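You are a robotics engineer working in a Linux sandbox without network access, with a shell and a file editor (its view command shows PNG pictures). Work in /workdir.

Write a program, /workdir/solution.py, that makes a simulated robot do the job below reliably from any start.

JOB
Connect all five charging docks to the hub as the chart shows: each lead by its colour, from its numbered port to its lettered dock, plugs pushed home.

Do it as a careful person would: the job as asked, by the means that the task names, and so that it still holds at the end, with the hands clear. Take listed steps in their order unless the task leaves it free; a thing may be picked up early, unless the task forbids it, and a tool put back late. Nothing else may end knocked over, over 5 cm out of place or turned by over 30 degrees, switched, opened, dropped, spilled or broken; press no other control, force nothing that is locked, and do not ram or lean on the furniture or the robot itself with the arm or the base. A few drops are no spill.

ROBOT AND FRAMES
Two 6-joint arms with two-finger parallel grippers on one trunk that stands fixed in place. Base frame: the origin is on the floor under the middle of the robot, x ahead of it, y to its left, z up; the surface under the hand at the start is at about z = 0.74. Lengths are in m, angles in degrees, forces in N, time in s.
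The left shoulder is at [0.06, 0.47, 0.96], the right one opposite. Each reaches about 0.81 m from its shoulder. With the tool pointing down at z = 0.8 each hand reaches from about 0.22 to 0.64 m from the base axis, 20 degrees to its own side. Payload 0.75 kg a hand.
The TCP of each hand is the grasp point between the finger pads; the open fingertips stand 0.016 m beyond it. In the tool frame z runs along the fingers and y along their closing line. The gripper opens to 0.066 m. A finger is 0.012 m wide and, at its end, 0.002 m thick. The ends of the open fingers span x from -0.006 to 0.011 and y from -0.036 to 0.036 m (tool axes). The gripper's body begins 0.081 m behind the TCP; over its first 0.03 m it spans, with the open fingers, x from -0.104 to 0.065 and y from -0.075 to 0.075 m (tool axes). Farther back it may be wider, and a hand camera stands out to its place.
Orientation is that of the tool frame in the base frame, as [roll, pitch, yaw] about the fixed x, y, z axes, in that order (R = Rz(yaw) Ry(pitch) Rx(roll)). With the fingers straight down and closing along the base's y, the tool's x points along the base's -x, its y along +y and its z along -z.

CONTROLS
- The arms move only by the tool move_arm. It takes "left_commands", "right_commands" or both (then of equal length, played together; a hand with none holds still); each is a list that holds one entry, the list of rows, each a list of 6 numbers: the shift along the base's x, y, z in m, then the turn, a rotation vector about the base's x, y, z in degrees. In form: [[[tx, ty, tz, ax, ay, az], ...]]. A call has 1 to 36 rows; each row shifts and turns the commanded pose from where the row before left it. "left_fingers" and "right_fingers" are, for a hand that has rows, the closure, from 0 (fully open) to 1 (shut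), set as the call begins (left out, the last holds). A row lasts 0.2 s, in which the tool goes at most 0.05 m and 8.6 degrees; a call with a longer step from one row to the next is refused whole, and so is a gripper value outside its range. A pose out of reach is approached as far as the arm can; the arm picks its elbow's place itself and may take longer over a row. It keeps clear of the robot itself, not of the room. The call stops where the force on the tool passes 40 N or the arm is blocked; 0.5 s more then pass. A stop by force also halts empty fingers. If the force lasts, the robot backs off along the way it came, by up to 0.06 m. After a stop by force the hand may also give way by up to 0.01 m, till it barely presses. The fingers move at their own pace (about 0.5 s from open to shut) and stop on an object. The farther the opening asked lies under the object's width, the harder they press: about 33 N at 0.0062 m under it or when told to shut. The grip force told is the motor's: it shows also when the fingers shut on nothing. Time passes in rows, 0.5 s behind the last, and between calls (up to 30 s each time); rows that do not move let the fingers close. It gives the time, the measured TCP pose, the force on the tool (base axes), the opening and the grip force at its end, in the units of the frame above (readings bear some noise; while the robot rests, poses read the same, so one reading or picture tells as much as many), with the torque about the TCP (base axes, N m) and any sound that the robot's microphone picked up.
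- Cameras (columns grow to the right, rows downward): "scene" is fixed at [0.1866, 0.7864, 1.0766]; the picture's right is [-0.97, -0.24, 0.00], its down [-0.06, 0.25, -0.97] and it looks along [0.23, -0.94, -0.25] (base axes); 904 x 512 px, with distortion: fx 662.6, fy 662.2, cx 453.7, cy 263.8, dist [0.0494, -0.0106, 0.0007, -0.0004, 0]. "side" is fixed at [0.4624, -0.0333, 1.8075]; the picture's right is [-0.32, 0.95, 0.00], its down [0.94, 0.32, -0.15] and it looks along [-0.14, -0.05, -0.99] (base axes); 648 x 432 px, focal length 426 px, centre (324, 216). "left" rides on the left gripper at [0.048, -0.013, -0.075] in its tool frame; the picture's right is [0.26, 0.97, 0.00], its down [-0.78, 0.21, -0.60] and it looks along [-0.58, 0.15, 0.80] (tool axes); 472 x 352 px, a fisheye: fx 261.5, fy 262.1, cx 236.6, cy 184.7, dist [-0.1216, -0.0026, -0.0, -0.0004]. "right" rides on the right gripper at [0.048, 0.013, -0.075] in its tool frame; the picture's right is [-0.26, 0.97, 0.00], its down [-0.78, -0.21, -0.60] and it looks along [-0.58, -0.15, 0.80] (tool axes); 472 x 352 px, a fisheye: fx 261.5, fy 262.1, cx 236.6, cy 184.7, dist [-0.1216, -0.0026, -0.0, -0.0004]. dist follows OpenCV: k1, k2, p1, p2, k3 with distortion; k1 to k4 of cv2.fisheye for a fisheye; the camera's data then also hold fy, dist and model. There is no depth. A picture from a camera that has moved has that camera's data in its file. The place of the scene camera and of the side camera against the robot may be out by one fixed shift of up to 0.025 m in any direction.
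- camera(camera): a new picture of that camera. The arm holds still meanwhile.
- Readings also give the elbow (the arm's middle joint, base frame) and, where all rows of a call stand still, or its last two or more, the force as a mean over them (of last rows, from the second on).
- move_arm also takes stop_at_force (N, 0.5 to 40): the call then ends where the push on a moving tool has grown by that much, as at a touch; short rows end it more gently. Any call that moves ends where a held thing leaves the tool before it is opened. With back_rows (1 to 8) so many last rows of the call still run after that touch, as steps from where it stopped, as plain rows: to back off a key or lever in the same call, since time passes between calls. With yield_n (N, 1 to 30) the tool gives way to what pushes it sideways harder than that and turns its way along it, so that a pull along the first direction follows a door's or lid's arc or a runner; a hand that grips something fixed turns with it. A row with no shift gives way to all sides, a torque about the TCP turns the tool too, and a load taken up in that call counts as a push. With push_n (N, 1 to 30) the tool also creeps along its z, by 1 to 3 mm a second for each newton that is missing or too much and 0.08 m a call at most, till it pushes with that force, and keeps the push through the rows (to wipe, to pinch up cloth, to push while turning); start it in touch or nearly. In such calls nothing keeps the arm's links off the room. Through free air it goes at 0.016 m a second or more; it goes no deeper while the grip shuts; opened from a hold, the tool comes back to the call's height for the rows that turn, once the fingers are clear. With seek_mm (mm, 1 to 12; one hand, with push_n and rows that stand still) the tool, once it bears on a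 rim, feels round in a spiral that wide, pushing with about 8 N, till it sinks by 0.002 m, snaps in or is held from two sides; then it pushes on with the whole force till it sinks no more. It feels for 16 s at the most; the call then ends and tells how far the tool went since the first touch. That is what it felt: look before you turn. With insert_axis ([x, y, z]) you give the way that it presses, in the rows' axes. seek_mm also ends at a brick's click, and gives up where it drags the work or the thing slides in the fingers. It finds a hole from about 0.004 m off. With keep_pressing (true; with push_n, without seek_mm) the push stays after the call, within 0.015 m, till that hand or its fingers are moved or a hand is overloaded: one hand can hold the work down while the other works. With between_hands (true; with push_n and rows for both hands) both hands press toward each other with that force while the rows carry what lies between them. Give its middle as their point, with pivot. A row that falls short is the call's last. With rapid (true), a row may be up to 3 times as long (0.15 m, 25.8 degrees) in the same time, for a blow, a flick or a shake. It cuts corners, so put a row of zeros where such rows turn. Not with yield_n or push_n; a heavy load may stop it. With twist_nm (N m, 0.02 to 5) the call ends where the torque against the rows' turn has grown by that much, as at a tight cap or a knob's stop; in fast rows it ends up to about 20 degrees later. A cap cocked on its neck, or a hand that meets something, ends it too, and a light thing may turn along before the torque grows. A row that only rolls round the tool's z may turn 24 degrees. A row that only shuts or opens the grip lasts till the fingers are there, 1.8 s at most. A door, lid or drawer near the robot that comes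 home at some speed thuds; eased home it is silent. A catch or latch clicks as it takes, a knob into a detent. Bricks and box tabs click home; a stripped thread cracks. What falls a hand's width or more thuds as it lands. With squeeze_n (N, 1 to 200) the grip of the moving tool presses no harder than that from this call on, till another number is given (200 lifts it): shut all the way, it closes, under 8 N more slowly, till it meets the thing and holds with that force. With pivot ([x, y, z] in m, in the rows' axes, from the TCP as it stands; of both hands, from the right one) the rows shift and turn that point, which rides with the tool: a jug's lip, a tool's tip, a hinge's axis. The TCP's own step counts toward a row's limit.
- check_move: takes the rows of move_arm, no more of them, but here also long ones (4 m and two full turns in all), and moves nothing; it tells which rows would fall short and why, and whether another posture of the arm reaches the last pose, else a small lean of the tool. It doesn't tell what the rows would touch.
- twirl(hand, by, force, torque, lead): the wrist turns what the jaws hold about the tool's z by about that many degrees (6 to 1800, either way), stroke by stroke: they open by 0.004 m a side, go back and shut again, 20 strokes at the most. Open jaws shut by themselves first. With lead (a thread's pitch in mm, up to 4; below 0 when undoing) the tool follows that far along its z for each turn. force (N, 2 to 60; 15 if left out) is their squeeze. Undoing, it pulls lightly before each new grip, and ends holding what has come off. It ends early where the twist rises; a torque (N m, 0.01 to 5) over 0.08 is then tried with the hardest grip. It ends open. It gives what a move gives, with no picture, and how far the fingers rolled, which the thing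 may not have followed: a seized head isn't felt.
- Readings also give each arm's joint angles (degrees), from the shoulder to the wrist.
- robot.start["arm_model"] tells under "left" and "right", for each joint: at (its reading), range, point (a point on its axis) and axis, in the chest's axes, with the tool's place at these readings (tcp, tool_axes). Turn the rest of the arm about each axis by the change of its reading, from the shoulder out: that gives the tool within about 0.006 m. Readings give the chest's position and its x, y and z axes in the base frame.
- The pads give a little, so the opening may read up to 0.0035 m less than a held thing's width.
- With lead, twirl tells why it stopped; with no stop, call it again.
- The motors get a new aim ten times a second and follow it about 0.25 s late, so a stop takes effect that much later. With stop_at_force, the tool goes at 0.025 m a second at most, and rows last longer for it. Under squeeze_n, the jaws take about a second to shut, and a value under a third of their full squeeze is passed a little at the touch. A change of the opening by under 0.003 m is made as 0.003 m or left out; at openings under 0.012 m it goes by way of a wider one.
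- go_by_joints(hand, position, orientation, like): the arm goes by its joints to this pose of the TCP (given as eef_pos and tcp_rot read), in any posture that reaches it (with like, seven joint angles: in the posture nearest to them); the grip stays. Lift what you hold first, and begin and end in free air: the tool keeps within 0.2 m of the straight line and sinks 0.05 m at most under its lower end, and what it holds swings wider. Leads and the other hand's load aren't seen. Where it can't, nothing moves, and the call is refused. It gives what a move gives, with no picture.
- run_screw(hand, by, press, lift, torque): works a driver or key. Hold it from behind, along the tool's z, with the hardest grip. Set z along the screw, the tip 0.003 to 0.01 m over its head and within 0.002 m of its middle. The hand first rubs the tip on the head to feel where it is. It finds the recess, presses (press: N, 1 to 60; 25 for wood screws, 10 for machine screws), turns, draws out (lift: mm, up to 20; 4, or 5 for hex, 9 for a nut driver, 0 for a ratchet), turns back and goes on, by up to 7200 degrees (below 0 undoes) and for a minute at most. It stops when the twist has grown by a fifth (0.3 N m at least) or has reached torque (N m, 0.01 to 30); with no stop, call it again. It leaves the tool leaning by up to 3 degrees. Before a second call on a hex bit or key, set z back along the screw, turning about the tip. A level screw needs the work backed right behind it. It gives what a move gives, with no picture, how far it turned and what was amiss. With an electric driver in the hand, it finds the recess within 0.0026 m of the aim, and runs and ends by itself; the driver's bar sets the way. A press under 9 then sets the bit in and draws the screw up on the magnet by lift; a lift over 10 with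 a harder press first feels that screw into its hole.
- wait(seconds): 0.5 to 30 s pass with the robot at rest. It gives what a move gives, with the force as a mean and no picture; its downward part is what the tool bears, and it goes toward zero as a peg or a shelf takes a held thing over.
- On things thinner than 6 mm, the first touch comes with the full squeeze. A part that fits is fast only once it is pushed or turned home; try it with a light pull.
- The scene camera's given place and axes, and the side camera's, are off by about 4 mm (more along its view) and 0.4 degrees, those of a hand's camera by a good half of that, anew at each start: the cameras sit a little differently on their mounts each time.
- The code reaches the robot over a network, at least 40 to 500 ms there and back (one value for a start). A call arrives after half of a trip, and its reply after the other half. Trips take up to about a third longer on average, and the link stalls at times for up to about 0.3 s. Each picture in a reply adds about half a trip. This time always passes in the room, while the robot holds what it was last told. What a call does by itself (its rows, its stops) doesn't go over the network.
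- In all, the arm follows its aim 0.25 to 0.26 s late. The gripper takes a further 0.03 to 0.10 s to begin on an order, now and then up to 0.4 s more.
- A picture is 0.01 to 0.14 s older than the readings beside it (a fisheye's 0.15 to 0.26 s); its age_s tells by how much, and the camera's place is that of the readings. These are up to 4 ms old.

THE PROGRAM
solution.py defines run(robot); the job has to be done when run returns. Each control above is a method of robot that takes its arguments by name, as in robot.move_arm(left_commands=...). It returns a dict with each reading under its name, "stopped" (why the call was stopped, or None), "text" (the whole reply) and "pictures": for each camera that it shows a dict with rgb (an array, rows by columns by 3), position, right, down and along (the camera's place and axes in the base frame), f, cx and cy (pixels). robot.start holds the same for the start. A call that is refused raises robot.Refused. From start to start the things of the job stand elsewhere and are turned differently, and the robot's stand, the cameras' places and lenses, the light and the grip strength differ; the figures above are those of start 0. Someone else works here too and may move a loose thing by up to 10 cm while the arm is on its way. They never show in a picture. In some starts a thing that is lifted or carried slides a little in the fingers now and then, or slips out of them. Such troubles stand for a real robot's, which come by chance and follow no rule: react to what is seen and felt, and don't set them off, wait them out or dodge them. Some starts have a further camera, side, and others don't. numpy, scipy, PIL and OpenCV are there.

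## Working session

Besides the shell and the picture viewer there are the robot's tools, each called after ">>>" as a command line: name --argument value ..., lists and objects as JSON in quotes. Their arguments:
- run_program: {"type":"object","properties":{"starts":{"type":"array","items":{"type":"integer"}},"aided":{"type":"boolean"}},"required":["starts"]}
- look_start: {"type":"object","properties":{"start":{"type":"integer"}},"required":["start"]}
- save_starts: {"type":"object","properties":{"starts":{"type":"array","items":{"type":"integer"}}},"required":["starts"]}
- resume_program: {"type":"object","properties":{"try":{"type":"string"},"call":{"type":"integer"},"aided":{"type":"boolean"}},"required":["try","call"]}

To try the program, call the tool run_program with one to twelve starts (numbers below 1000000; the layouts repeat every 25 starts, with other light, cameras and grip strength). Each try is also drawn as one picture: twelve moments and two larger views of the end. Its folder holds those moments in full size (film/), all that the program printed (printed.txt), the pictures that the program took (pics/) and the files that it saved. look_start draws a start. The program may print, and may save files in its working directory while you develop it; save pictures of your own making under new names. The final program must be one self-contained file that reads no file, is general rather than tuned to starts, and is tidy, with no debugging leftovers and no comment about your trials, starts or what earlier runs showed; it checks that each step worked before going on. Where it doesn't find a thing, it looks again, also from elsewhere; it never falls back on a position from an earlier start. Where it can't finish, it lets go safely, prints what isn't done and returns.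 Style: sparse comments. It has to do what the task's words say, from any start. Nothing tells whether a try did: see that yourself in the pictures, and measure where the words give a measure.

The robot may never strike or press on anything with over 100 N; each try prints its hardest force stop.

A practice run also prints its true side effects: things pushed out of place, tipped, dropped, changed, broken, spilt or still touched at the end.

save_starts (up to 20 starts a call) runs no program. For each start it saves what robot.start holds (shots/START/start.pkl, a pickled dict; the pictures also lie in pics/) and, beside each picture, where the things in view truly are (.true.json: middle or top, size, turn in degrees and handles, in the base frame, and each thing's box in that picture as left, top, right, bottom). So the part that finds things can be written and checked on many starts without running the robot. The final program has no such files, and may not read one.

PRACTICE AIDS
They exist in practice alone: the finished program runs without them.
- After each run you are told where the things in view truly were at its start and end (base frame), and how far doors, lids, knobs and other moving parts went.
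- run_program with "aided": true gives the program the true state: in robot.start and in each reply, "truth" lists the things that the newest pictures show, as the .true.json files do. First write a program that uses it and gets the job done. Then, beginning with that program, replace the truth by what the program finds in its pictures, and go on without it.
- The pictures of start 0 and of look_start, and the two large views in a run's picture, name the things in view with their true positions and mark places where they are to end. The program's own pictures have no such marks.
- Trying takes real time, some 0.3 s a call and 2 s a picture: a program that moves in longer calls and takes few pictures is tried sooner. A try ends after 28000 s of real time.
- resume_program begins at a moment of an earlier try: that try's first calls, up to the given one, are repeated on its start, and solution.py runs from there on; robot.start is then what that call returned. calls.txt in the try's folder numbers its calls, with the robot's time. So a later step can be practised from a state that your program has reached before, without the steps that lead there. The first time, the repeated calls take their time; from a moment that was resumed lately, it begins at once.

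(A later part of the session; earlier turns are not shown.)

```bash
cd /workdir; cat src/g_place.py; cat dev.py 2>/dev/null || cat src/dev.py
```

```text
# ---------------------------------------------------------------- what is where

class Plug:
    def __init__(self, colour, kind):
        self.colour, self.kind, self.shape = colour, kind, SHAPES[kind]
        self.partner = self.part = self.offset = self.label = self.seen = self.last = None
        self.home, self.doubted, self.failures, self.asides, self.tried = False, False, 0, 0, []

    def __str__(self):
        return f"the {self.colour} lead's {self.kind} plug"


def hull_points(corners, count):
    """Points along all lines between the corners."""
    shares = np.linspace(0, 1, count)[:, None]
    return np.concatenate([a + shares * (b - a) for k, a in enumerate(corners) for b in corners[:k]])


class Workplace:
    """Keeps track of the hub, the docks, the plugs and the cables, and moves the arms between them."""
    CRUISE = 0.825
    BODY = np.mgrid[-104:66:13, -75:76:12.5, -81:-112:-30].reshape(3, -1).T * MM

    def __init__(self, robot):
        self.arms = [Arm(robot, side) for side in ("left", "right")]
        self.bench = Bench(self.arms)
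        self.plugs = [Plug(colour, kind) for colour in TINTS for kind in SHAPES]
        for index, plug in enumerate(self.plugs):
            plug.partner = self.plugs[index ^ 1]
        self.cables = {colour: np.zeros(Plan.GRID.shape[:2], np.float32) for colour in TINTS}
        self.sharpness = np.full(Plan.GRID.shape[:2], 2.2, np.float32)
        self.neutral, self.unseen, self.parked = {}, set(self.arms), set()

    def socket(self, plug):
        return self.bench.places()[plug.part] + plug.offset

    def seated(self, plug, depth=None):
        """The plug's pose when it is home, or with its tip that deep in its socket."""
        return frame(self.socket(plug) + (plug.shape.travel if depth is None else depth) * X - plug.shape.tip)

    def pose_of(self, plug):
        """Where a plug is, or else where it most likely is."""
        if plug.home:
            return self.seated(plug)
        known = [pose for pose in (plug.last, plug.partner.last) if pose is not None]
        return known[0] if known else self.seated(plug, -0.1)

    def standing(self):
        return self.bench.bodies() + [transform(self.seated(plug), body) for plug in self.plugs if plug.home
                                      for body in plug.shape.bodies]

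    def clearance(self, tool, width, plugs=True):
        """The hand's distance from the hub, the docks, the plugs in them and the chart behind."""
        points = np.concatenate([transform(tool, self.BODY)] + [hull_points(side, 8) for side in fingers(tool, width)[:2]])
        bodies = self.standing() if plugs else self.bench.bodies()
        outside = [np.maximum(np.maximum(body.min(0) - points, points - body.max(0)), 0) for body in bodies]
        return min(np.linalg.norm(outside, axis=2).min(), self.bench.front() + 0.11 - points[:, 0].max())

    def leeway(self, arm, *poses):
        """How easily the arm truly takes these poses, up to 1; below 0 it cannot."""
        if max(arm.chain.stretch(pose) for pose in poses) > Chain.REACH + 0.03:
            return -1
        return min([arm.chain.leeway(self.bench.reading_for(arm, pose), arm.rest) for pose in poses] + [1])

    def move(self, arm, *poses, **options):
        self.parked.discard(arm)
        arm.move(*[self.bench.reading_for(arm, pose) for pose in poses], **options)

    def creep(self, arm, pose, rows=2, free=True):
        arm.creep(self.bench.reading_for(arm, pose), rows, free)

    def travel(self, arm, pose, opening=None):
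        """Goes to a pose over everything that lies on the table, with the other arm out of the way."""
        for other in self.arms:
            if other is not arm and other not in self.parked:
                self.park(other)
        self.fly(arm, pose, opening)

    def fly(self, arm, pose, opening=None):
        now, way = self.bench.true(arm), []
        change = twist(now, pose)
        if np.linalg.norm(change[:2]) > 0.03 or np.linalg.norm(change[3:]) > 15 * DEG:
            way = [shifted(end, (min(0, self.bench.front() - 0.06 - end[0, 3]) if self.bench.parts else 0, 0,
                                 max(0, self.CRUISE - end[2, 3]))) for end in (now, pose)]
            if arm.flipped:
                self.move(arm, way[0], shifted(way[0], 0.08 * Z), free=False)
                arm.unflip()
            way[1:1] = arm.chain.stages(*way, arm.rest)
            way = [end for end in way if min(np.linalg.norm(twist(end, other)[:3]) for other in (now, pose)) > 3 * MM]
        self.move(arm, *way, pose, opening=opening, still=1)

    def park(self, arm):
        self.fly(arm, tool_pose((0.33, 0.38 * arm.sign, 0.98), 0, 5 * DEG), Arm.OPEN)
        self.parked.add(arm)

    def look(self, arm, held=None):
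        """A picture that corrects the hand's pose; held is what hides part of it, in the tool's frame."""
        view = arm.view()
        self.bench.advance(view)
        free = view.free
        if held:
            view.free = free * ~view.cover([transform(self.bench.true(arm), body) for body in held], 3)
        if not self.bench.parts:
            self.bench.find_hub(view)
        else:
            self.bench.track(view, tries=4000 if arm in self.unseen else 1000)
        if view.tracked:
            self.unseen.discard(arm)
        view.free = free
        keep(self, view)  # dev
        return view

    def chart_table(self, view):
        """Notes the cables and the loose plugs that a view shows, and gives its plan."""
        plan = Plan(view, self.bench.front(), self.standing())
        if plan.neutral is not None:
            self.neutral[view.arm] = plan.neutral
        clear = plan.valid & (plan.detail > self.sharpness)
        self.sharpness[clear] = np.minimum(plan.detail[clear], 3.2)
        for colour, layer in plan.colours.items():
            self.cables[colour][clear] = layer[clear]
            self.note_plugs(plan, colour)
        return plan

    def note_plugs(self, plan, colour):
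        loose = [plug for plug in self.plugs if plug.colour == colour and not plug.home]
        fresh = [new for new in (plan.plugs(colour) if loose else []) if not self.in_socket(new, plan.view)]
        trust = {new: new.trust for new in fresh}
        for old in [plug.seen for plug in loose if plug.seen and not plan.overlooks(plug.seen)]:
            same = [new for new in fresh if np.linalg.norm(new.place - old.place) < 0.02]
            if not same:
                trust[old] = old.trust * (0.55 if any(new.kind == old.kind for new in fresh) else 0.97)
            elif same[0].trust < 0.7 * old.trust:
                trust.pop(same[0], None)
                trust[old] = old.trust
        for plug in loose:
            plug.seen = None
        for sighting in sorted(trust, key=trust.get, reverse=True)[:len(loose)]:
            plug = min((plug for plug in loose if not plug.seen), key=lambda plug: plug.kind != sighting.kind)
            plug.seen, plug.last = sighting, sighting.pose

    def in_socket(self, sighting, view):
        """Whether what seems to lie on the table is a plug that is home."""
        sight = unit(sighting.place - view.eye)
        return any(np.linalg.norm(np.cross(self.seated(plug)[:3, 3] - view.eye, sight)) < 0.02
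                   for plug in self.plugs if plug.home and plug.colour == sighting.colour)

    def scan(self, arm, pose=None, opening=None):
        if pose is not None:
            self.travel(arm, pose, opening)
        plan = self.chart_table(self.look(arm))
        for plug in self.plugs:
            if plug.home and plan.view.tracked and self.colouring(plan.view, plug) < 0.25:
                plug.doubted = True
        return plan

    def colouring(self, view, plug):
        """How much of its colour shows where a plug is when home; 1 if that place is not in plain sight."""
        top = transform(self.seated(plug), np.mgrid[-12:9:2, -3:4:3, 3:4].reshape(3, -1).T * MM)
        if np.linalg.norm(top[0] - view.eye) > 0.2 or not view.shows(top).all():
            return 1
        return likeness(sample(view.rgb, view.project(top)), self.neutral[view.arm], plug.colour).mean()

    def gap(self, view, plug):
        """How far a plug stands out from being home; None if it does not show at its socket."""
        spread = [3 * MM, 0.7 * MM, 0.5 * MM, 1 * DEG, 1.5 * DEG, 1.5 * DEG]
        fits = [fit_plug(view, self.neutral[view.arm], plug.colour, plug.kind, shifted(self.seated(plug), -out * MM * X),
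                         spread, reaches=(4, 3, 2, 2)) for out in (0, 3.5, 7)]
        pose, share = max(fits, key=lambda fit: fit[1])
        note("  gap", plug.colour, plug.kind, f"share {share:.2f} colour {self.colouring(view, plug):.2f}", (pose - self.seated(plug))[:3, 3] * 1000)  # dev
        mark(view, plug, pose)  # dev
        return self.seated(plug)[0, 3] - pose[0, 3] if share > 0.35 else None

    def clutter(self, colour, lying, half=20):
        """Square millimetres of a lead on a lying plug or where the fingers come down beside it."""
        points = transform(lying, np.mgrid[-12:13, -half:half + 1, :1].reshape(3, -1).T * MM)
        return float(sample(self.cables[colour], Plan.cells(points)).sum())

    def survey(self):
        """Finds the hub and the docks, reads their labels and the chart, and gives each plug its socket."""
        for arm in self.arms:
            self.park(arm)
            arm.mount = fit_mount(arm.picture(), arm.nominal)
        labels, chart = {}, None
        for ahead, aside, rise in ((0, 0, 0), (0.03, 0.06, -0.03), (-0.02, -0.05, 0.02), (0.05, 0.12, -0.05)):
            for arm in self.arms:
                for x, y, z, pitch in ((0.33, 0.06, 0.93, 35), (0.38, 0.05, 0.95, 70), (0.31, 0.05, 0.93, 20),
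                                       (0.33, 0.22, 0.93, 25), (0.33, 0.38, 0.93, 20)):
                    if pitch > 60 and (chart or not self.bench.parts):
                        continue
                    self.travel(arm, tool_pose((x + ahead, (y + aside) * arm.sign, z + rise), 0, pitch * DEG))
                    view = self.look(arm)
                    if pitch > 60:
                        chart = read_chart(view, self.bench.front() + 0.135)
                    elif view.tracked:
                        self.bench.find_docks(view)
                        self.note_labels(view, labels)
                    if pitch < 60 and arm not in self.unseen:
                        self.chart_table(view)
            sockets = self.name_sockets(labels)
            if chart and sockets:
                for plug in self.plugs:
                    plug.label = chart[plug.colour][plug.kind == Dock.KIND]
                    plug.part, plug.offset = sockets[plug.label]
                return
        raise Trouble("the hub, the docks and the chart could not all be made out")

    def note_labels(self, view, labels):
        for index, (part, place) in enumerate(zip(self.bench.parts, self.bench.places())):
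            for number, socket in enumerate(part.SOCKETS):
                labels.setdefault((index, number), []).extend(label_scores(view, part, place + socket))

    def name_sockets(self, labels):
        """For each label its part and the socket's place on that; None while that is in doubt."""
        sockets = {}
        for part in (Hub, Dock):
            keys = [key for key, seen in labels.items() if seen and self.bench.parts[key[0]] is part]
            if len(keys) < len(part.LABELS):
                return None
            names = assignment(np.array([np.average([s for s, _ in labels[key]], 0, [w for _, w in labels[key]]) for key in keys]))
            if names is None:
                return None
            sockets.update({part.LABELS[name]: (index, part.SOCKETS[number]) for (index, number), name in zip(keys, names)})
        return sockets


import pickle, time, traceback
np.set_printoptions(precision=1, suppress=True, linewidth=200)
DEV = dict(views=[], calls=0, time=0, over=[])
LIMIT = 1200


LOG = open("notes.txt", "w")
plain_print = print


def note(*words):
    plain_print(*[round(w, 1) if isinstance(w, float) else w for w in words], flush=True, file=LOG)


def print(*words):
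    note("##", *words)
    plain_print(f"{DEV['time']:.0f}", *words)


def overtime():
    return DEV["time"] > LIMIT


def overhead():
    try:
        rgb = DEV["robot"].camera(camera="side")["pictures"]["side"]["rgb"]
    except Exception:
        return
    DEV["calls"] += 1
    DEV["over"].append(rgb)
    note(f"      [over {len(DEV['over']) - 1}]")


def keep(work, view):
    view.index = len(DEV["views"])
    note(f"      [view {view.index} call {DEV['calls']} t {DEV['time']:.0f} {view.arm.side} fit {view.fit:.2f}]")
    DEV["views"].append(dict(pic=DEV["pic"], truth=DEV["truth"], side=view.arm.side, q=view.q, pose=view.pose, mount=view.arm.mount,
                             width=view.arm.width, tracked=view.tracked, state=work.bench.state.copy(), cov=work.bench.cov.astype(np.float32),
                             places=work.bench.places(), marks=[], home=[(p.colour, p.kind) for p in work.plugs if p.home],
                             seen={(p.colour, p.kind): p.seen.pose for p in work.plugs if p.seen}, neutral=work.neutral.get(view.arm)))


def mark(view, plug, pose):
    DEV["views"][view.index]["marks"].append((plug.colour, plug.kind, pose))


class Spy:
    def __init__(self, robot):
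        self.robot, self.start, self.Refused = robot, robot.start, robot.Refused
        DEV["robot"] = robot

    def camera(self, camera):
        reply = self.robot.camera(camera=camera)
        DEV["pic"], DEV["truth"] = reply["pictures"][camera], reply.get("truth")
        DEV["calls"] += 1
        return reply

    def go_by_joints(self, **options):
        print("      !! go_by_joints")
        return self.robot.go_by_joints(**options)

    def move_arm(self, **options):
        reply = self.robot.move_arm(**options)
        DEV["calls"] += 1
        DEV["time"] = reply.get("time", 0)
        for line in reply["text"].splitlines():
            if "heard" in line and "snap" not in line or "out of reach" in line:
                print("      !!", line)
        if reply.get("stopped"):
            side = "left" if "left_commands" in options else "right"
            note("      STOP", DEV["calls"], side, reply["stopped"], np.array(reply[side + "_eef_pos"]) * 1000, reply[side + "_joint angles"], reply[side + "_wrist_force"])
        return reply


plain_run = run


def run(robot):
    try:
        plain_run(Spy(robot))
    except Exception:
        traceback.print_exc()
        print(traceback.format_exc())
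    start = {k: v for k, v in robot.start.items()}
    pickle.dump(dict(views=DEV["views"], start=start, over=DEV["over"]), open("log.pkl", "wb"))
    print("calls", DEV["calls"], "time", DEV["time"], "cpu", time.process_time())
```

```bash
cd /workdir; cat src/d_bench.py; cat src/f_read.py
```

```text
# ---------------------------------------------------------------- hub and docks

def box(low, high):
    return np.array([(x, y, z) for x in (low[0], high[0]) for y in (low[1], high[1]) for z in (low[2], high[2])])


def box_edges(low, high, polarity):
    edges, ends = [], np.array([low, high])
    for along in range(3):
        first, second = (along + 1) % 3, (along + 2) % 3
        for i, j in np.ndindex(2, 2):
            line = ends.copy()
            line[:, first], line[:, second] = ends[i, first], ends[j, second]
            faces = np.eye(3)[[first, second]] * [[2 * i - 1], [2 * j - 1]]
            count = int((high[along] - low[along]) / (5 * MM))
            edges.append(straight_edge(*line, count, -polarity * faces.sum(0), faces))
    return edges


class Hub:
    """The hub's shape, from the foot of its front's middle."""
    LOW, HIGH = np.array([[0, -97, 0], [74, 97, 55]]) * MM
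    SOCKETS = np.array([(0, 36 * k, 32.1) for k in (2, 1, 0, -1, -2)]) * MM
    BODIES = [box(LOW, HIGH)]
    LABELS, LABEL_PLACES = "12345", [((20.5, 0, 22.9), X, 26), ((0, 0, 14), Z, 13.2)]
    KIND = "flat"

    @classmethod
    def edges(cls):
        edges = box_edges(cls.LOW, cls.HIGH, -1)
        for socket in cls.SOCKETS:
            corners = socket + np.array([(0, 1, 1), (0, 1, -1), (0, -1, -1), (0, -1, 1)]) * (0, 6.9 * MM, 3.1 * MM)
            edges += [straight_edge(corners[k - 1], corners[k], 3 if k % 2 else 5, 0, -X, line=True) for k in range(4)]
        return np.concatenate(edges)


class Dock:
    """A dock's shape with its battery, from the foot of its front's middle."""
    LOW, HIGH = np.array([[0, -25.6, 0], [63.3, 25.6, 50.2]]) * MM
    SOCKETS = np.array([(0, 0, 32.4)]) * MM
    BODIES = [box(LOW, HIGH), box((40, -7, 50), (54, 7, 100)) * MM]
    LABELS, LABEL_PLACES = "ABCDE", [((18.5, 0, 17.8), X, 23), ((0, 0, -21.1), Z, 14.6)]
    KIND = "round"

    @classmethod
    def edges(cls):
        edges = box_edges(cls.LOW, cls.HIGH, 1)
        for angle in np.arange(12) * 30 * DEG:
            outward = rot(angle * X) @ Y
            point, tangent = cls.SOCKETS[0] + 2.9 * MM * outward, np.cross(X, outward) * MM
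            edges.append(straight_edge(point - tangent, point + tangent, 1, outward, -X))
        battery = np.array([(47, 0, 58), (47, 0, 98)]) * MM
        return np.concatenate(edges + [straight_edge(*battery, 5, side, 0, 7 * MM) for side in (Y, -Y)])


class Bench:
    """A Kalman filter over where the hub and docks stand and how each hand's true pose differs from its reading.

    For each arm it holds joint offsets, flex under gravity, a shift of the base and a part that changes with posture.
    """
    OFFSETS, FLEX, BASE, LOCAL = slice(0, 6), slice(6, 9), slice(9, 12), slice(12, 18)
    SPREAD = np.r_[np.radians([1.5, 1.5, 2, 3, 3, 3.5, 0.7, 0.7, 0.7]), np.full(3, 3 * MM),
                   np.radians([0.2, 0.25, 0.3, 0.5, 0.5, 0.5])]
    SIZE = len(SPREAD)

    def __init__(self, arms):
        self.first = {arm: k * self.SIZE for k, arm in enumerate(arms)}
        self.state, self.cov = np.zeros(2 * self.SIZE), np.diag(np.tile(self.SPREAD, 2) ** 2)
        self.last_q = {arm: arm.q for arm in arms}
        self.parts, self.edges = [], np.zeros(0, EDGE)

    def places(self, state=None):
        flat = (self.state if state is None else state)[2 * self.SIZE:].reshape(-1, 2)
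        return np.c_[flat, np.full(len(flat), TABLE)]

    def front(self):
        return self.places()[:, 0].min()

    def bodies(self):
        return [body + place for part, place in zip(self.parts, self.places()) for body in part.BODIES]

    def tool(self, arm, q, state=None):
        """The tool's true pose at the read joint angles, and its Jacobian by the arm's part of the state."""
        own = (self.state if state is None else state)[self.first[arm]:][:self.SIZE]
        flex = np.zeros((6, 3))
        flex[[1, 2, 4], [0, 1, 2]] = arm.chain.forward(q)[1][2, [1, 2, 4]] / [0.4, 0.4, 0.15]
        pose, jacobian = arm.chain.forward(q + own[self.OFFSETS] + flex @ own[self.FLEX] + own[self.LOCAL])
        return shifted(pose, own[self.BASE]), np.c_[jacobian, jacobian @ flex, np.eye(6, 3), jacobian]

    def true(self, arm):
        return self.tool(arm, arm.q)[0]

    def reading_for(self, arm, pose):
        """What the arm reads when its tool truly has this pose."""
        q = arm.chain.solve(pose, arm.rest)
        for _ in range(3):
            reading = twisted(arm.chain.forward(q)[0], twist(self.tool(arm, q)[0], pose))
            q = arm.chain.solve(reading, q)
        return reading

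    def camera(self, view, state):
        """Sets the view's pose; gives the Jacobian of that pose by the state."""
        tool, by_own = self.tool(view.arm, view.q, state)
        view.pose = tool @ view.arm.mount
        jacobian = np.zeros((6, len(state)))
        by_own[:3] += np.cross(by_own[3:].T, view.eye - tool[:3, 3]).T
        jacobian[:, self.first[view.arm]:][:, :self.SIZE] = by_own
        return jacobian

    def advance(self, view):
        """Lets the posture-bound part of the error fade with the way that the arm has come."""
        kept = np.exp(-np.linalg.norm(view.q - self.last_q[view.arm]) / 1.2 - 0.015)
        self.last_q[view.arm] = view.q
        local = np.arange(self.SIZE)[self.LOCAL] + self.first[view.arm]
        self.state[local] *= kept
        self.cov[local] *= kept
        self.cov[:, local] *= kept
        self.cov[local, local] += (1 - kept ** 2) * self.SPREAD[self.LOCAL] ** 2
        self.camera(view, self.state)

    def visible(self, view, edges, places):
        """The edges in sight, as they lie in the room."""
        edges = edges.copy()
        edges["point"] += places[edges["part"]]
        sight = unit(view.eye - edges["point"])
        sideways = unit(edges["bright"] - sight * (sight * edges["bright"]).sum(1, keepdims=True)) * [1, 1, 0]
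        edges["point"] += edges["radius"][:, None] * unit(sideways)
        facing = (edges["faces"] @ sight[..., None])[..., 0]
        on_face = (edges["faces"][:, 0] == edges["faces"][:, 1]).all(1)
        seen = np.where(on_face, facing[:, 0] > 0.3, (facing.prod(1) < 0) & (facing.max(1) > 0.15))
        seen = (seen | (edges["radius"] > 0)) & view.shows(edges["point"])
        for part, place in zip(self.parts, places):
            hits = (np.array([part.LOW + MM, part.HIGH - MM])[:, None] + place - edges["point"]) / (sight + 1e-12)
            seen &= hits.min(0).max(1) > np.minimum(hits.max(0).min(1), np.where(hits.max(0).min(1) > 0, 9, -9))
        return edges[seen]

    def guesses(self, view, count, tries):
        """States drawn from the filter's belief whose edges fall best on the picture's gradients."""
        by_state = self.camera(view, self.state)
        edges = self.visible(view, self.edges[~self.edges["line"]], self.places())
        if len(edges) < 6:
            return []
        edges = edges[::len(edges) // 150 + 1]
        normal = view.normals(edges["point"], edges["tangent"], edges["bright"])[1]
        root, dice = np.linalg.cholesky(self.cov), np.random.default_rng(0)
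        draws = 1.3 * dice.standard_normal((tries, len(self.state)))
        for sigma, keep in ((4, 40), (2.5, 40), (1.5, 0)):
            changes = draws @ root.T
            twists, shifts = changes @ by_state.T, changes[:, 2 * self.SIZE:].reshape(len(draws), -1, 2)
            points = edges["point"] - view.eye - twists[:, None, :3]
            points[..., :2] += shifts[:, edges["part"]]
            uv = view.pixels(points @ (Rotation.from_rotvec(twists[:, 3:]).as_matrix() @ view.pose[:3, :3]))
            order = np.argsort(-(sample(view.slopes(sigma), uv) * normal).sum((1, 2)))
            if keep:
                jitter = min(0.6, sigma / np.sqrt(uv.var(0).mean()))
                draws = np.repeat(draws[order[:keep]], 25, 0)
                draws += jitter * dice.standard_normal(draws.shape) * (np.arange(len(draws)) % 25 > 0)[:, None]
        chosen = []
        for index in order:
            if len(chosen) < count and all(np.abs(uv[index] - uv[other]).mean() > 2.5 for other in chosen):
                chosen.append(index)
        return list(self.state + changes[chosen])

    def align(self, view, state, reaches):
        """Fits the state to the edges near it; gives its score, the state, its information and the edges' weights."""
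        prior = np.linalg.inv(self.cov)
        for reach in reaches:
            self.camera(view, state)
            start = self.places(state)
            edges = self.visible(view, self.edges, start)
            if len(edges) < 6:
                return -np.inf, state, prior, edges, np.zeros(len(edges))
            target, normal, strength = view.match(edges, reach)
            for _ in range(3):
                by_state = self.camera(view, state)
                points = edges["point"] + (self.places(state) - start)[edges["part"]]
                residual, gradient = view.misfit(points, target, normal)
                jacobian = np.c_[-gradient, np.cross(gradient, points - view.eye)] @ by_state
                for axis in range(2):
                    jacobian[np.arange(len(edges)), 2 * self.SIZE + 2 * edges["part"] + axis] = gradient[:, axis]
                weight = strength * robust(residual, 0.6 * reach)
                information = prior + (jacobian.T * weight) @ jacobian
                state = state - np.linalg.solve(information, jacobian.T @ (weight * residual) + prior @ (state - self.state))
        return weight.sum() - 0.5 * (state - self.state) @ prior @ (state - self.state), state, information, edges, weight

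    def track(self, view, count=3, tries=1000, needed=0.3):
        """Corrects the filter and the view's pose by the picture, if enough of the newest part or of all fits."""
        starts = [self.state] + (self.guesses(view, count, tries) if count else [])
        fits = [self.align(view, state, (5, 3, 2, 1.5)) for state in starts]
        score, state, information, edges, weight = max(fits, key=lambda fit: fit[0])
        view.fit = score / max(len(edges), 1)
        if score > 8 and view.fit > needed:
            self.state, self.cov = state, np.linalg.inv((information + information.T) / 2)
            view.tracked = True
        self.camera(view, self.state)
        return view.tracked

    def add(self, part, place, spread):
        edges = part.edges()
        edges["part"] = len(self.parts)
        self.parts, self.edges = self.parts + [part], np.concatenate([self.edges, edges])
        self.state, self.cov = np.r_[self.state, place[:2]], np.pad(self.cov, (0, 2))
        self.cov[-2:, -2:] = np.diag(np.square(spread))

    def find_hub(self, view):
        before = self.parts, self.edges, self.state, self.cov
        ahead = view.eye + 0.28 * unit(view.pose[:3, 2] * [1, 1, 0])
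        self.add(Hub, ahead, (0.03, 0.08))
        if not self.track(view, 8, 12000, 0.45):
            self.parts, self.edges, self.state, self.cov = before

    def find_docks(self, view):
        """Looks along the hub's row for docks that are not known yet."""
        grid = np.mgrid[-0.03:0.031:0.005, -0.55:0.55:0.003, 0:1].reshape(3, -1).T + self.places()[0]
        edges = Dock.edges()
        points = grid[:, None] + edges["point"] + edges["radius"][:, None] * edges["bright"]
        facing = np.einsum("gei,eki->gek", view.eye - points, edges["faces"])
        uv, normal = view.normals(points.reshape(-1, 3), *(np.tile(edges[key], (len(grid), 1)) for key in ("tangent", "bright")))
        agreement = (sample(view.slopes(1.5), uv) * normal).sum(1).reshape(len(grid), -1)
        frontal = np.abs(grid[:, 1] - view.eye[1]) < 0.8 * (grid[:, 0] - view.eye[0])
        scores = (agreement * (facing.prod(2) <= 0)).sum(1) * view.shows(grid + Dock.SOCKETS[0]) * frontal
        for _ in range(7):
            for part, place in zip(self.parts, self.places()):
                scores[np.abs(grid[:, 1] - place[1]) < part.HIGH[1] + 1.2 * Dock.HIGH[1]] = 0
            best = scores.argmax()
            if len(self.parts) > len(Dock.LABELS) or scores[best] < 4:
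                return
            scores[np.abs(grid[:, 1] - grid[best, 1]) < 0.012] = 0
            before = self.parts, self.edges, self.state, self.cov
            self.add(Dock, grid[best], (0.008, 0.005))
            *_, state, information, seen, weight = self.align(view, self.state, (4, 3, 2, 1.5))
            own = seen["part"] == len(self.parts) - 1
            hole = own & (seen["faces"] == -X).all((1, 2))
            labels = label_scores(view, Dock, self.places(state)[-1] + Dock.SOCKETS[0])
            if own.sum() > 30 and weight[own].mean() > 0.35 and weight[hole].sum() > 5 and any(
                    fit.max() > 0.55 for fit, _ in labels):
                self.state = np.r_[self.state[:-2], state[-2:]]
            else:
                self.parts, self.edges, self.state, self.cov = before
            self.camera(view, self.state)


# ---------------------------------------------------------------- labels and chart

GLYPH = 20


def glyph_stencil(char, height):
    canvas = np.zeros((160, 160), np.uint8)
    cv2.putText(canvas, char, (30, 120), cv2.FONT_HERSHEY_SIMPLEX, 4, 255, 15)
    left, top, wide, high = cv2.boundingRect(canvas)
    size = round(height * (0.7 if char.isdigit() and char != "1" else 1.1 * wide / high)), height
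    stencil = cv2.resize(canvas[top:top + high, left:left + wide], size, interpolation=cv2.INTER_AREA)
    return blur(np.pad(stencil, ((2, 2), (2 + (height - size[0]) // 2,) * 2)).astype(np.float32), 1)


def glyph_scores(patch, alphabet):
    """How well each character fits a patch; digits are light on dark, letters dark on light."""
    patch = np.float32(patch if alphabet.isdigit() else -patch)
    return np.array([max(cv2.matchTemplate(patch, glyph_stencil(char, GLYPH + change), cv2.TM_CCOEFF_NORMED).max()
                         for change in (-2, 0, 2)) for char in alphabet])


PATCH = np.moveaxis(np.mgrid[-16:17, -16:17], 0, -1) / GLYPH


def label_scores(view, part, socket):
    """The scores of the label on top of and on the front of a socket, where in sight, each with its weight."""
    results = []
    for (place, up, height), face in zip(part.LABEL_PLACES, (Z, -X)):
        centre = socket + np.array(place) * MM
        points = centre - height * MM * (PATCH[..., :1] * up + PATCH[..., 1:] * Y)
        sight = view.eye - centre
        rows = height * MM * view.focal[0] * (sight @ face) / (sight @ sight)
        if rows > 6 and view.shows(points[3:-3, 5:-5]).all():
            results.append((glyph_scores(sample(view.grey, view.project(points)), part.LABELS), min(rows, 15)))
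    return results


def assignment(scores):
    """The best one-to-one choice of a column for each row, or None unless it is clearly the best."""
    rows, columns = linear_sum_assignment(scores, maximize=True)
    chosen = scores[rows, columns]
    swaps = chosen[:, None] + chosen - scores[:, columns] - scores[:, columns].T + np.eye(len(rows))
    return columns if np.sort(chosen)[1] > 0.45 and swaps.min() > 0.08 else None


def chart_bars(view, depth):
    """The view redrawn on an upright plane, and the two ends of each coloured bar in it."""
    z, y = np.mgrid[1.1:0.76:-MM, 0.6:-0.6:-MM]
    uv = view.project(np.dstack([np.full(y.shape, depth), y, z]))
    rgb, valid = sample(view.rgb, uv), sample(view.free, uv) > 0.99
    neutral, bars = np.median(rgb[valid][::11], axis=0), {}
    for colour in ("red", "yellow", "green", "blue"):
        mask = np.uint8((likeness(rgb, neutral, colour) > 0.9) & valid)
        count, labels, stats, _ = cv2.connectedComponentsWithStats(mask)
        long = [k for k in range(1, count) if stats[k, 2] > 100 and 4 < stats[k, 4] / stats[k, 2] < 20]
        if long:
            points = np.argwhere(labels == max(long, key=lambda k: stats[k, 4]))[:, ::-1]
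            middle = points.mean(0)
            way = np.linalg.svd(points - middle, full_matrices=False)[2][0]
            way *= np.sign(way[0])
            bars[colour] = middle + np.outer(np.percentile((points - middle) @ way, [0.5, 99.5]), way)
    return rgb, bars


def read_chart(view, depth):
    """For each colour the port's number and the dock's letter, or None if this view does not tell."""
    rgb, bars = chart_bars(view, depth)
    if len(bars) < 4:
        return None
    pitch, length, readings = 31, 200, []
    for white in range(5):
        colours = sorted(bars, key=lambda colour: bars[colour][:, 1].mean())
        colours.insert(white, "white")
        seen = np.concatenate([bars[colour] for colour in colours if colour in bars])
        drawn = np.array([(50.0 + u, pitch * (row + 1)) for row in range(5) if row != white for u in (0, length)])
        warp = cv2.findHomography(seen, drawn)[0]
        if warp is None or np.abs(cv2.perspectiveTransform(seen[None], warp)[0] - drawn).max() > 2.5:
            continue
        sheet = cv2.warpPerspective(np.sqrt(rgb.mean(2)), warp, (length + 100, 6 * pitch))
        tables = [np.array([glyph_scores(cv2.getRectSubPix(sheet, (31, 29), (column, pitch * (row + 1))), part.LABELS)
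                            for row in range(5)]) for part, column in ((Hub, 33), (Dock, length + 70))]
        ports, docks = map(assignment, tables)
        if ports is not None and docks is not None:
            readings.append({colour: (Hub.LABELS[port], Dock.LABELS[dock]) for colour, port, dock in zip(colours, ports, docks)})
    return readings[0] if len(readings) == 1 else None
```

```bash
cd /workdir; cat src/e_plugs.py; cat p1.py; cat lg.sh; cat ins2.py
```

```text
# ---------------------------------------------------------------- plugs

# Tints as log(red / green), log(blue / green), against the table's.
TINTS = {"red": (1.18, -0.17), "yellow": (0.31, -1.35), "green": (-0.72, -0.52), "blue": (-0.39, 0.53),
         "white": (0.09, -0.1)}


def turned(*rings):
    """A body of revolution about x, from (x, radius) in mm."""
    angles = np.arange(20) * 18 * DEG
    return np.array([(x, r * np.cos(a), r * np.sin(a)) for x, r in rings for a in angles]) * MM


class Shape:
    """A plug, from the middle of its grip; its tip points along x."""

    def __init__(self, grip, tip, width, height, rise):
        self.grip, self.tip, self.width, self.lift, self.rise = grip, X * tip * MM, width * MM, height * MM / 2, rise
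        self.bodies = [grip, turned((-14, 3.95), (-23, 2.85))]
        self.stub = turned((-23, 2), (-38, 2))
        self.rear = np.minimum(grip, (-8 * MM, 1, 1))
        self.travel = (tip - 14.4) * MM

    def lying(self, x, y, yaw, roll=0.0):
        return frame((x, y, TABLE + self.lift + 0.4 * self.width * abs(np.sin(roll))), rot(yaw * Z) @ rot(roll * X))


ROUNDING = 1.5 * unit(np.array([step for step in np.ndindex(3, 3, 3) if step != (1, 1, 1)]) - 1.0)
SHAPES = {"flat": Shape((box((-12.3, -6.8, -3.15), (12.3, 6.8, 3.15))[:, None] + ROUNDING).reshape(-1, 3) * MM, 21.4, 17, 10, 0.1),
          "round": Shape(turned((-14.2, 5.1), (-13.5, 5.8), (-8, 6.2), (8, 6.2), (13.5, 5.8), (14.2, 5.1)), 20.2, 12, 12, 0.3)}


def tint(rgb, neutral):
    level = np.log((rgb + 5) / (neutral + 5))
    return level[..., ::2] - level[..., 1:2]


def likeness(rgb, neutral, colour):
    """How surely, from 0 to 1, pixels have a lead's colour."""
    shade, wanted = tint(rgb, neutral), np.array(TINTS[colour], np.float32)
    share, size = shade @ wanted / (wanted @ wanted), np.linalg.norm(shade, axis=-1)
    lit = ramp(rgb.max(-1) / neutral.max(-1), 0.2, 0.32)
    if colour == "white":
        return ramp(share, 0.2, 0.55) * ramp(size, 0.42, 0.3) * ramp(rgb[..., 1] / neutral[..., 1], 0.33, 0.45)
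    return ramp(share, 0.22, 0.5) * ramp(share * np.linalg.norm(wanted) / (size + 1e-6), 0.82, 0.92) * lit


class Sighting:
    def __init__(self, colour, kind, pose, score, detail):
        self.colour, self.kind, self.pose, self.score, self.detail = colour, kind, pose, score, detail

    @property
    def place(self):
        return self.pose[:3, 3]

    @property
    def trust(self):
        return (self.score - 0.45) * min(self.detail, 5)


class Plan:
    """A view of the table before the row, redrawn from above at the height of lying plugs, a millimetre to a pixel."""
    CORNER = np.array([0.15, -0.62, TABLE + 5.5 * MM])
    GRID = np.moveaxis(np.mgrid[:450, :1240, :1][..., 0], 0, -1) * MM + CORNER

    def __init__(self, view, front, standing):
        self.view = view
        uv = view.project(self.GRID)
        self.rgb = rgb = sample(view.rgb, uv)
        distance = np.linalg.norm(self.GRID - view.eye, axis=-1)
        self.detail = np.float32((view.eye[2] - TABLE) ** 0.5 / distance ** 1.5)
        self.valid = sample(view.free * ~view.cover(standing, 1), uv) > 0.99
        self.valid &= (self.detail > 1.5) & (view.eye[2] - TABLE > 0.25 * distance) & (self.GRID[..., 0] < front + 0.01)
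        bare = rgb[self.valid & (self.GRID[..., 0] > 0.24) & (np.abs(self.GRID[..., 1]) < 0.45)]
        self.neutral = np.median(bare[::7], axis=0) if len(bare) > 1500 else None
        self.colours = {colour: np.zeros(self.valid.shape, np.float32) for colour in TINTS}
        if self.neutral is None:
            self.valid[:] = False
            return
        around = np.float32(cv2.medianBlur(np.where(self.valid[..., None], rgb, self.neutral).astype(np.uint8), 61))
        for colour, layer in self.colours.items():
            layer[self.valid] = likeness(rgb[self.valid], around[self.valid] if colour == "white" else self.neutral, colour)
        fringes = cv2.dilate(np.maximum(self.colours["red"], self.colours["yellow"]), np.ones((7, 7)))
        lighter = rgb[..., 0] / (around[..., 0] + 1) + 0.3 * ramp(self.detail, 3, 4.2)
        self.colours["white"] *= ramp(lighter, 0.88, 1.08) * ramp(fringes, 0.5, 0.1)

    @classmethod
    def cells(cls, points):
        return (np.asarray(points)[..., 1::-1] - cls.CORNER[1::-1]) / MM

    def at(self, layer, points):
        return sample(np.float32(layer), self.cells(points))

    def overlooks(self, sighting):
        """Whether a plug would show here at least as well as it did."""
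        ring = transform(sighting.pose, box((-36, -12, 0), (20, 12, 0)) * MM)
        return self.at(self.valid, ring).min() > 0.99 and self.at(self.detail, sighting.place) > min(3.5, sighting.detail)

    def overlap(self, first, second):
        """Above 0 if the first lead runs unbroken through its clearest crossing with the second, below 0 if that does."""
        layers = [blur(self.colours[colour], 1.5) for colour in (first, second)]
        cells = np.argwhere(np.min([cv2.dilate(layer, np.ones((15, 15))) for layer in layers], axis=0) > 0.3)[:, ::-1]
        if not len(cells):
            return 0
        angles = np.arange(0, 180, 7.5) * DEG
        ways = np.c_[np.cos(angles), np.sin(angles)]
        rays = ways[:, None, None] * np.array([[-14, -11, -8], [8, 11, 14]])[..., None]
        runs = np.array([sample(layer, cells[:, None, None, None] + rays).mean(3).prod(2) ** 0.5 for layer in layers])
        clarity = runs.max(2).prod(0) * ramp(np.abs(np.sin(np.subtract(*angles[runs.argmax(2)]))), 0.2, 0.6)
        best = clarity.argmax()
        if clarity[best] < 0.1:
            return 0
        grid = cells[best] + np.moveaxis(np.mgrid[-12:12.1:0.5, -12:12.1:0.5], 0, -1) @ ways[runs[:, best].argmax(1)]
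        contrast = sample(self.rgb, grid)
        contrast -= np.median(contrast, axis=(0, 1))
        looks = [np.average(contrast, (0, 1), sample(layer, grid) ** 3 + 1e-6) for layer in layers]
        one, other = np.moveaxis(contrast @ np.linalg.pinv(looks), -1, 0)[:, 10:-10, 10:-10]
        return float(np.clip(one.max(1).min(), 0, 1) - np.clip(other.max(0).min(), 0, 1)) * ramp(clarity[best], 0.1, 0.4)

    def stencils(self, shape, pose, half, shaded):
        """Where a plug at this pose shows, with or without its shaded side, and a band round it."""
        whole, lit = np.zeros((2, 6 * half + 3, 6 * half + 3), np.uint8)
        for body in shape.bodies + [shape.stub]:
            rays = transform(pose, body) - self.view.eye
            hits = self.view.eye + rays * (self.CORNER[2] - self.view.eye[2]) / rays[:, 2:]
            corners = np.int32(3 * (self.cells(hits) - self.cells(pose[:3, 3]) + half) + 1.5)
            cv2.fillConvexPoly(whole, cv2.convexHull(corners), 1)
            cv2.fillConvexPoly(lit, cv2.convexHull(corners[shaded | (body[:, 2] > 0.4 * body[:, 2].max())]), 1)
        band = cv2.dilate(whole, np.ones((37, 37))) - whole
        return [cv2.resize(np.float32(mask), (2 * half + 1,) * 2, interpolation=cv2.INTER_AREA) for mask in (lit, band)]

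    def plugs(self, colour):
        """The plugs of a colour that lie in sight, surest first."""
        half, slack, layer, found = 46, 10, self.colours[colour], []
        hidden = np.max([~self.valid] + [other for other in self.colours.values() if other is not layer], axis=0)
        evidence = np.pad(np.maximum(layer, 0.4 * hidden), half + slack, constant_values=0.4)
        thickness = blur(layer, 7) * (blur(layer, 3) > 0.7)
        cable = cv2.dilate(layer, np.ones((3, 3)))
        yaws = np.arange(0, 360, 4) * DEG
        rays = np.c_[np.cos(yaws), np.sin(yaws), 0 * yaws][:, None] * np.arange(16, 37)[:, None] * -MM
        for _ in range(5):
            row, column = np.unravel_index(thickness.argmax(), thickness.shape)
            if thickness[row, column] < 0.35:
                break
            cv2.circle(thickness, (int(column), int(row)), 20, 0, -1)
            window = evidence[row:, column:][:2 * (half + slack) + 1, :2 * (half + slack) + 1]

            def trial(kind, yaw):
                pose = SHAPES[kind].lying(*self.GRID[row, column, :2], yaw)
                lit, band = self.stencils(SHAPES[kind], pose, half, colour != "white")
                inside, outside = (cv2.matchTemplate(window, mask, cv2.TM_CCORR) for mask in (lit, band))
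                scores = inside / (lit.sum() + outside)
                step = np.array(np.unravel_index(scores.argmax(), scores.shape)) - slack
                return Sighting(colour, kind, shifted(pose, np.r_[step, 0] * MM), scores.max(), self.detail[row, column])

            tails = self.at(cable, self.GRID[row, column] + rays).mean(1)
            if tails.max() > 0.45:
                rough = [max((trial(kind, yaws[tails.argmax()] + turn * DEG) for turn in range(-24, 25, 8)),
                             key=lambda s: s.score) for kind in SHAPES]
                found.append(max((trial(s.kind, heading(s.pose) + turn * DEG) for s in rough for turn in (-3, 0, 3)),
                                 key=lambda s: s.score))
        found = sorted((s for s in found if s.score > 0.58), key=lambda s: -s.score)
        return [s for k, s in enumerate(found) if all(np.linalg.norm(s.place - t.place) > 16 * MM for t in found[:k])]


def contour(view, shape, pose):
    """Points on the plug's silhouette, with their tangents and outward directions."""
    bodies, pieces = [transform(pose, body) for body in shape.bodies + [shape.stub]], []
    for index, body in enumerate(bodies[:-1]):
        ring = view.outline(body)
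        ring = np.vstack([ring, ring[:1]])
        way = np.r_[0, np.cumsum(np.linalg.norm(np.diff(view.project(ring), axis=0), axis=1))]
        marks = np.linspace(0, way[-1], int(np.clip(way[-1] / 3, 12, 60)), endpoint=False)
        points, ahead = (np.stack([np.interp(marks + k, way, ring[:, axis], period=way[-1]) for axis in range(3)], 1)
                         for k in (0, 0.5))
        clear = view.free * ~view.cover(bodies[:index] + bodies[index + 1:], 2)
        sight = unit(points - view.eye)
        outward = sight - unit(body.mean(0) - view.eye)
        pieces.append(np.stack([points, unit(ahead - points), outward])[:, sample(clear, view.project(points)) > 0.99])
    return np.concatenate(pieces, 1)


def fit_plug(view, neutral, colour, kind, expected, spread, start=None, reaches=(7, 5, 3, 2, 2)):
    """Fits a plug's pose to its silhouette; spread is the doubt along and about its own axes.

    Gives the pose and the share of the silhouette that fits.
    """
    pose, prior, share = expected if start is None else start, np.diag(np.asarray(spread) ** -2.0), 0
    soft = 16 * np.sqrt(view.rgb)
    for reach in reaches:
        points, tangents, outward = contour(view, SHAPES[kind], pose)
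        if len(points) < 12:
            return expected, 0
        uv, normal = view.normals(points, tangents, outward)
        steps, lines = across(uv, normal, reach)
        profile = sample(soft, lines).mean(0)
        own = likeness((profile / 16) ** 2, neutral, colour)
        beyond = 1 - np.roll(own, -9, 1)
        if colour == "white":
            beyond = np.maximum(beyond, 0.7 * ramp(np.roll(profile, 9, 1) / (np.roll(profile, -9, 1) + 1), 1.05, 1.2)[..., 0])
        change = 4 * np.linalg.norm(gaussian_filter1d(profile, 2.5, axis=1, order=1), axis=2)
        offset, height = peak(steps, change * gaussian_filter1d(np.roll(own, 9, 1) * beyond, 3), reach)
        target, local = uv + offset[:, None] * normal, transform(inverse(pose), points)
        for _ in range(3):
            residual, gradient = view.misfit(transform(pose, local), target, normal)
            gradient = gradient @ pose[:3, :3]
            jacobian = np.c_[gradient, np.cross(local, gradient)]
            weight = np.minimum(height / 5, 1) ** 2 * robust(residual, 0.7 * reach)
            away = twist(np.eye(4), inverse(expected) @ pose)
            step = -np.linalg.solve((jacobian.T * weight) @ jacobian + prior, jacobian.T @ (weight * residual) + prior @ away)
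            pose = pose @ twisted(np.eye(4), step)
        share = weight.mean()
    return pose, share
exec(open('/workdir/lib.py').read())
import json
def paint(job,p):
    job.cables[p.colour][:]=0
    a,b=job.pose_of(p),job.pose_of(p.partner); t=np.linspace(0,1,40)[:,None]
    for k in np.arange(0.02,0.4,0.005):
        P=[behind(a,.023),behind(a,k),behind(b,k),behind(b,.023)]; c=(1-t)**3*P[0]+3*t*(1-t)**2*P[1]+3*t*t*(1-t)*P[2]+t**3*P[3]
        if np.linalg.norm(np.diff(c,axis=0),axis=1).sum()>0.375: break
    cv2.polylines(job.cables[p.colour],[Plan.cells(c).astype(np.int32)],False,1,4)
    for q in (a,b): cv2.fillConvexPoly(job.cables[p.colour],cv2.convexHull(Plan.cells(transform(q,p.shape.grip)).astype(np.int32)),1)
def put(job,p,pose):
    if pose is None: p.home,p.seen=True,None
    else: p.seen=Sighting(p.colour,p.kind,pose,0.9,4); p.last=pose
def fake(s):
    rb=Rb(); rb.start=pickle.load(open(f'/workdir/shots/{s}/start.pkl','rb')); job=Job(rb); o=OFF.get(s%25,0)
    job.bench.add(Hub,np.array([0.525,-0.005+o]),(1e-3,1e-3))
    for y in (0.25,0.16,-0.175,-0.265,-0.355): job.bench.add(Dock,np.array([0.525,y+o]),(1e-3,1e-3))
    T={}
    for f in glob.glob(f'/workdir/shots/{s}/pics/*.true.json'):
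        for t in json.load(open(f))['things']:
            if 'plug' in t['name']: T[tuple(t['name'].split()[:2])]=t
    chart=dict(yellow=(0,3),red=(1,1),green=(2,4),blue=(3,2),white=(4,5))
    for p in job.plugs:
        p.part,p.offset=(0,Hub.SOCKETS[chart[p.colour][0]]) if p.kind=='flat' else (chart[p.colour][1],Dock.SOCKETS[0])
    for p in job.plugs:
        t=T.get((p.colour,p.kind))
        if t is None:
            u=T.get((p.colour,p.partner.kind)) or dict(centre=[0.42,o+dict(green=.25,red=.07,yellow=0,white=-.2,blue=-.33)[p.colour]+(0.045 if p.kind=='round' else -0.045),0],yaw=-90)
            t=dict(centre=np.add(u['centre'],(0,0.09 if p.kind=='flat' else -0.09,0)),yaw=u['yaw'])
        put(job,p,p.shape.lying(*t['centre'][:2],(t['yaw']+90)*DEG))
    for p in job.plugs[::2]: paint(job,p)
    UP={1:'rg',4:'rg',5:'wb',11:'wb',18:'wb yr',8:'yr',9:'yr',17:'yr',24:'bw gr',10:'ry',12:'ry',3:'ry'}; N={c[0]:c for c in TINTS}
    for a,b in ('gr','ry','yw','wb'): job.upper[frozenset((N[a],N[b]))]=N[(a,b)[FLIP]]
    for a,b in UP.get(s%25,'').split()*(FLIP==0): job.upper[frozenset((N[a],N[b]))]=N[a]
    return job
import os
FLIP=int(os.environ.get('FLIP',0)); dice=np.random.default_rng(FLIP)
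def settle(job,p,spot):
    put(job,p,spot); q=p.partner
    for a,b in ((q,p),(p,q)):
        if a.home: continue
        A,B=job.pose_of(a),job.pose_of(b); d=A[:2,3]-B[:2,3]; n=np.linalg.norm(d); xy=B[:2,3]+d*min(1,0.335/n); n=min(n,0.335); ch=np.arctan2(d[1],d[0]); sl=1-n/0.42
        nat=np.sign(ch)*max(0,abs(ch)-sl**.5*(2+.3*sl)+(n>0.19)*(12 if b.home else 4)*DEG); h=heading(A)
        tol=np.interp(n,(0.16,0.21),(19,3))*DEG*(1 if a is p else 1.5)
        put(job,a,a.shape.lying(*xy,np.clip(h,nat-tol,nat+tol)+dice.normal()*4*DEG*(a is p or n>0.2)))
    paint(job,p)
def pic(job,txt):
    im=np.full((450,1240,3),90,np.uint8)
    for c,bgr in (('white',(255,255,255)),('green',(0,200,0)),('yellow',(0,220,255)),('blue',(255,100,0)),('red',(0,0,255))): im[job.cables[c]>0.5]=bgr
    im=np.ascontiguousarray(cv2.resize(im[:390,80:1160][::-1,::-1],None,fx=1/3.2,fy=1/3.2,interpolation=cv2.INTER_AREA)); cv2.putText(im,txt,(2,118),0,0.4,(0,255,255),1); im[:2]=0; im[:,:2]=0; return im
if __name__=='__main__':
  ims=[]
  for s in map(int,sys.argv[1:]):
    job=fake(s); t=time.time(); P=Planner(job); out=[]; ims.append(pic(job,str(s)))
    while P.next_plug() and len(out)<30:
        job.known_takers={}; m=P.next_move()
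        if not m: out.append(f'STUCK {P.next_plug()}'); break
        e,spot,_=m; p=e.plug; hook=[l[0].colour[0] for l in P.leads if P.lies_under(p,l[0]) and outside(hull(P.area(l[0])),p.seen.place)<0]; P.note_lift(p); settle(job,p,spot)
        if spot is not None: p.tried.append(spot[1,3])
        if hook: out.append('HOOK'+hook[0])
        out.append(p.colour[0]+p.kind[0]+(f'({spot[0,3]*100:.0f},{spot[1,3]*100:.0f},{heading(spot)/DEG:.0f})' if spot is not None else f'={e.arm.side[0].upper()}{e.pitch/DEG:.0f}')); ims.append(pic(job,out[-1]))
    print(s,'o',OFF.get(s,0),len(out),f'{time.time()-t:.0f}s',' '.join(out),flush=True)
  show(ims[:44],4)
for r in "$@"; do echo == $r; grep -E "^the |^##|STOP|\[over" runs/$r/notes.txt | sed -E "s/the (\w)\w+ lead's (\w)\w+ plug/\1\2/; s/array//; s/[][()]//g; s/\.( |,|$)/\1/g; s/ +/ /g; s/ via None//; s/ 74[56] / /; s/ from//; s/ right / R/; s/ left / L/; s/stopped in row.*limit at//; s/ the readings are.*measured one//" | awk '/^ over/{printf " @%s",$2;next}/^ STOP/{printf " STOP%s",$2;next}{printf "\n%s",substr($0,1,100)}' | uniq ; echo; done
import re,sys,glob
rows=[]
for f in sorted(glob.glob(f'runs/{sys.argv[1]}*/notes.txt')):
    cur=None
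    for l in open(f):
        m=re.match(r"the (\w+) lead's (\w+) plug (\w) (\w+) (\d+) from",l)
        if m: cur=dict(run=f.split('start')[1].split('/')[0],kind=m[2][0],name=m[1][:1]+m[3]+m[4][:1],pitch=int(m[5]),A=[]); rows.append(cur)
        n=[float(x) for x in re.findall(r'-?\d+\.?\d*',l)]
        if l.startswith('   aim'): cur['A'].append([])
        elif l.startswith('    push') and cur['A']: cur['A'][-1].append(n[:7]+['SNAP' in l])
for r in sorted([r for r in rows if r['A'] and r['kind'] in sys.argv[2]],key=lambda r:(r['kind'],r['pitch'],r['name'])):
    P=r['A'][0]; ok=any(p[-1] for a in r['A'] for p in a)
    print(f"{r['run']:>2} {r['name']}{r['pitch']:<2} n={len(r['A'])}{'' if ok else 'F'} y{P[0][2]:+.1f} z{P[0][3]:+.1f} x",' '.join(f'{p[1]:.1f}' for p in P)+'*'*P[-1][-1],' dz',' '.join(f'{p[3]-P[0][3]:.1f}' for p in P[1:]),' dy %.1f'%(P[-1][2]-P[0][2]))
if len(sys.argv)>3:
    import numpy as np, collections
    G=collections.defaultdict(list)
    for r in rows:
        for a in r['A'][:1]:
            if len(a)>3: G[r['kind']+r['name'][1:]+str(r['pitch'])].append([p[4:7] for p in a[:3]])
    np.set_printoptions(precision=0,suppress=True)
    for k in sorted(G): print(k,len(G[k]),*np.mean(G[k],0))
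```

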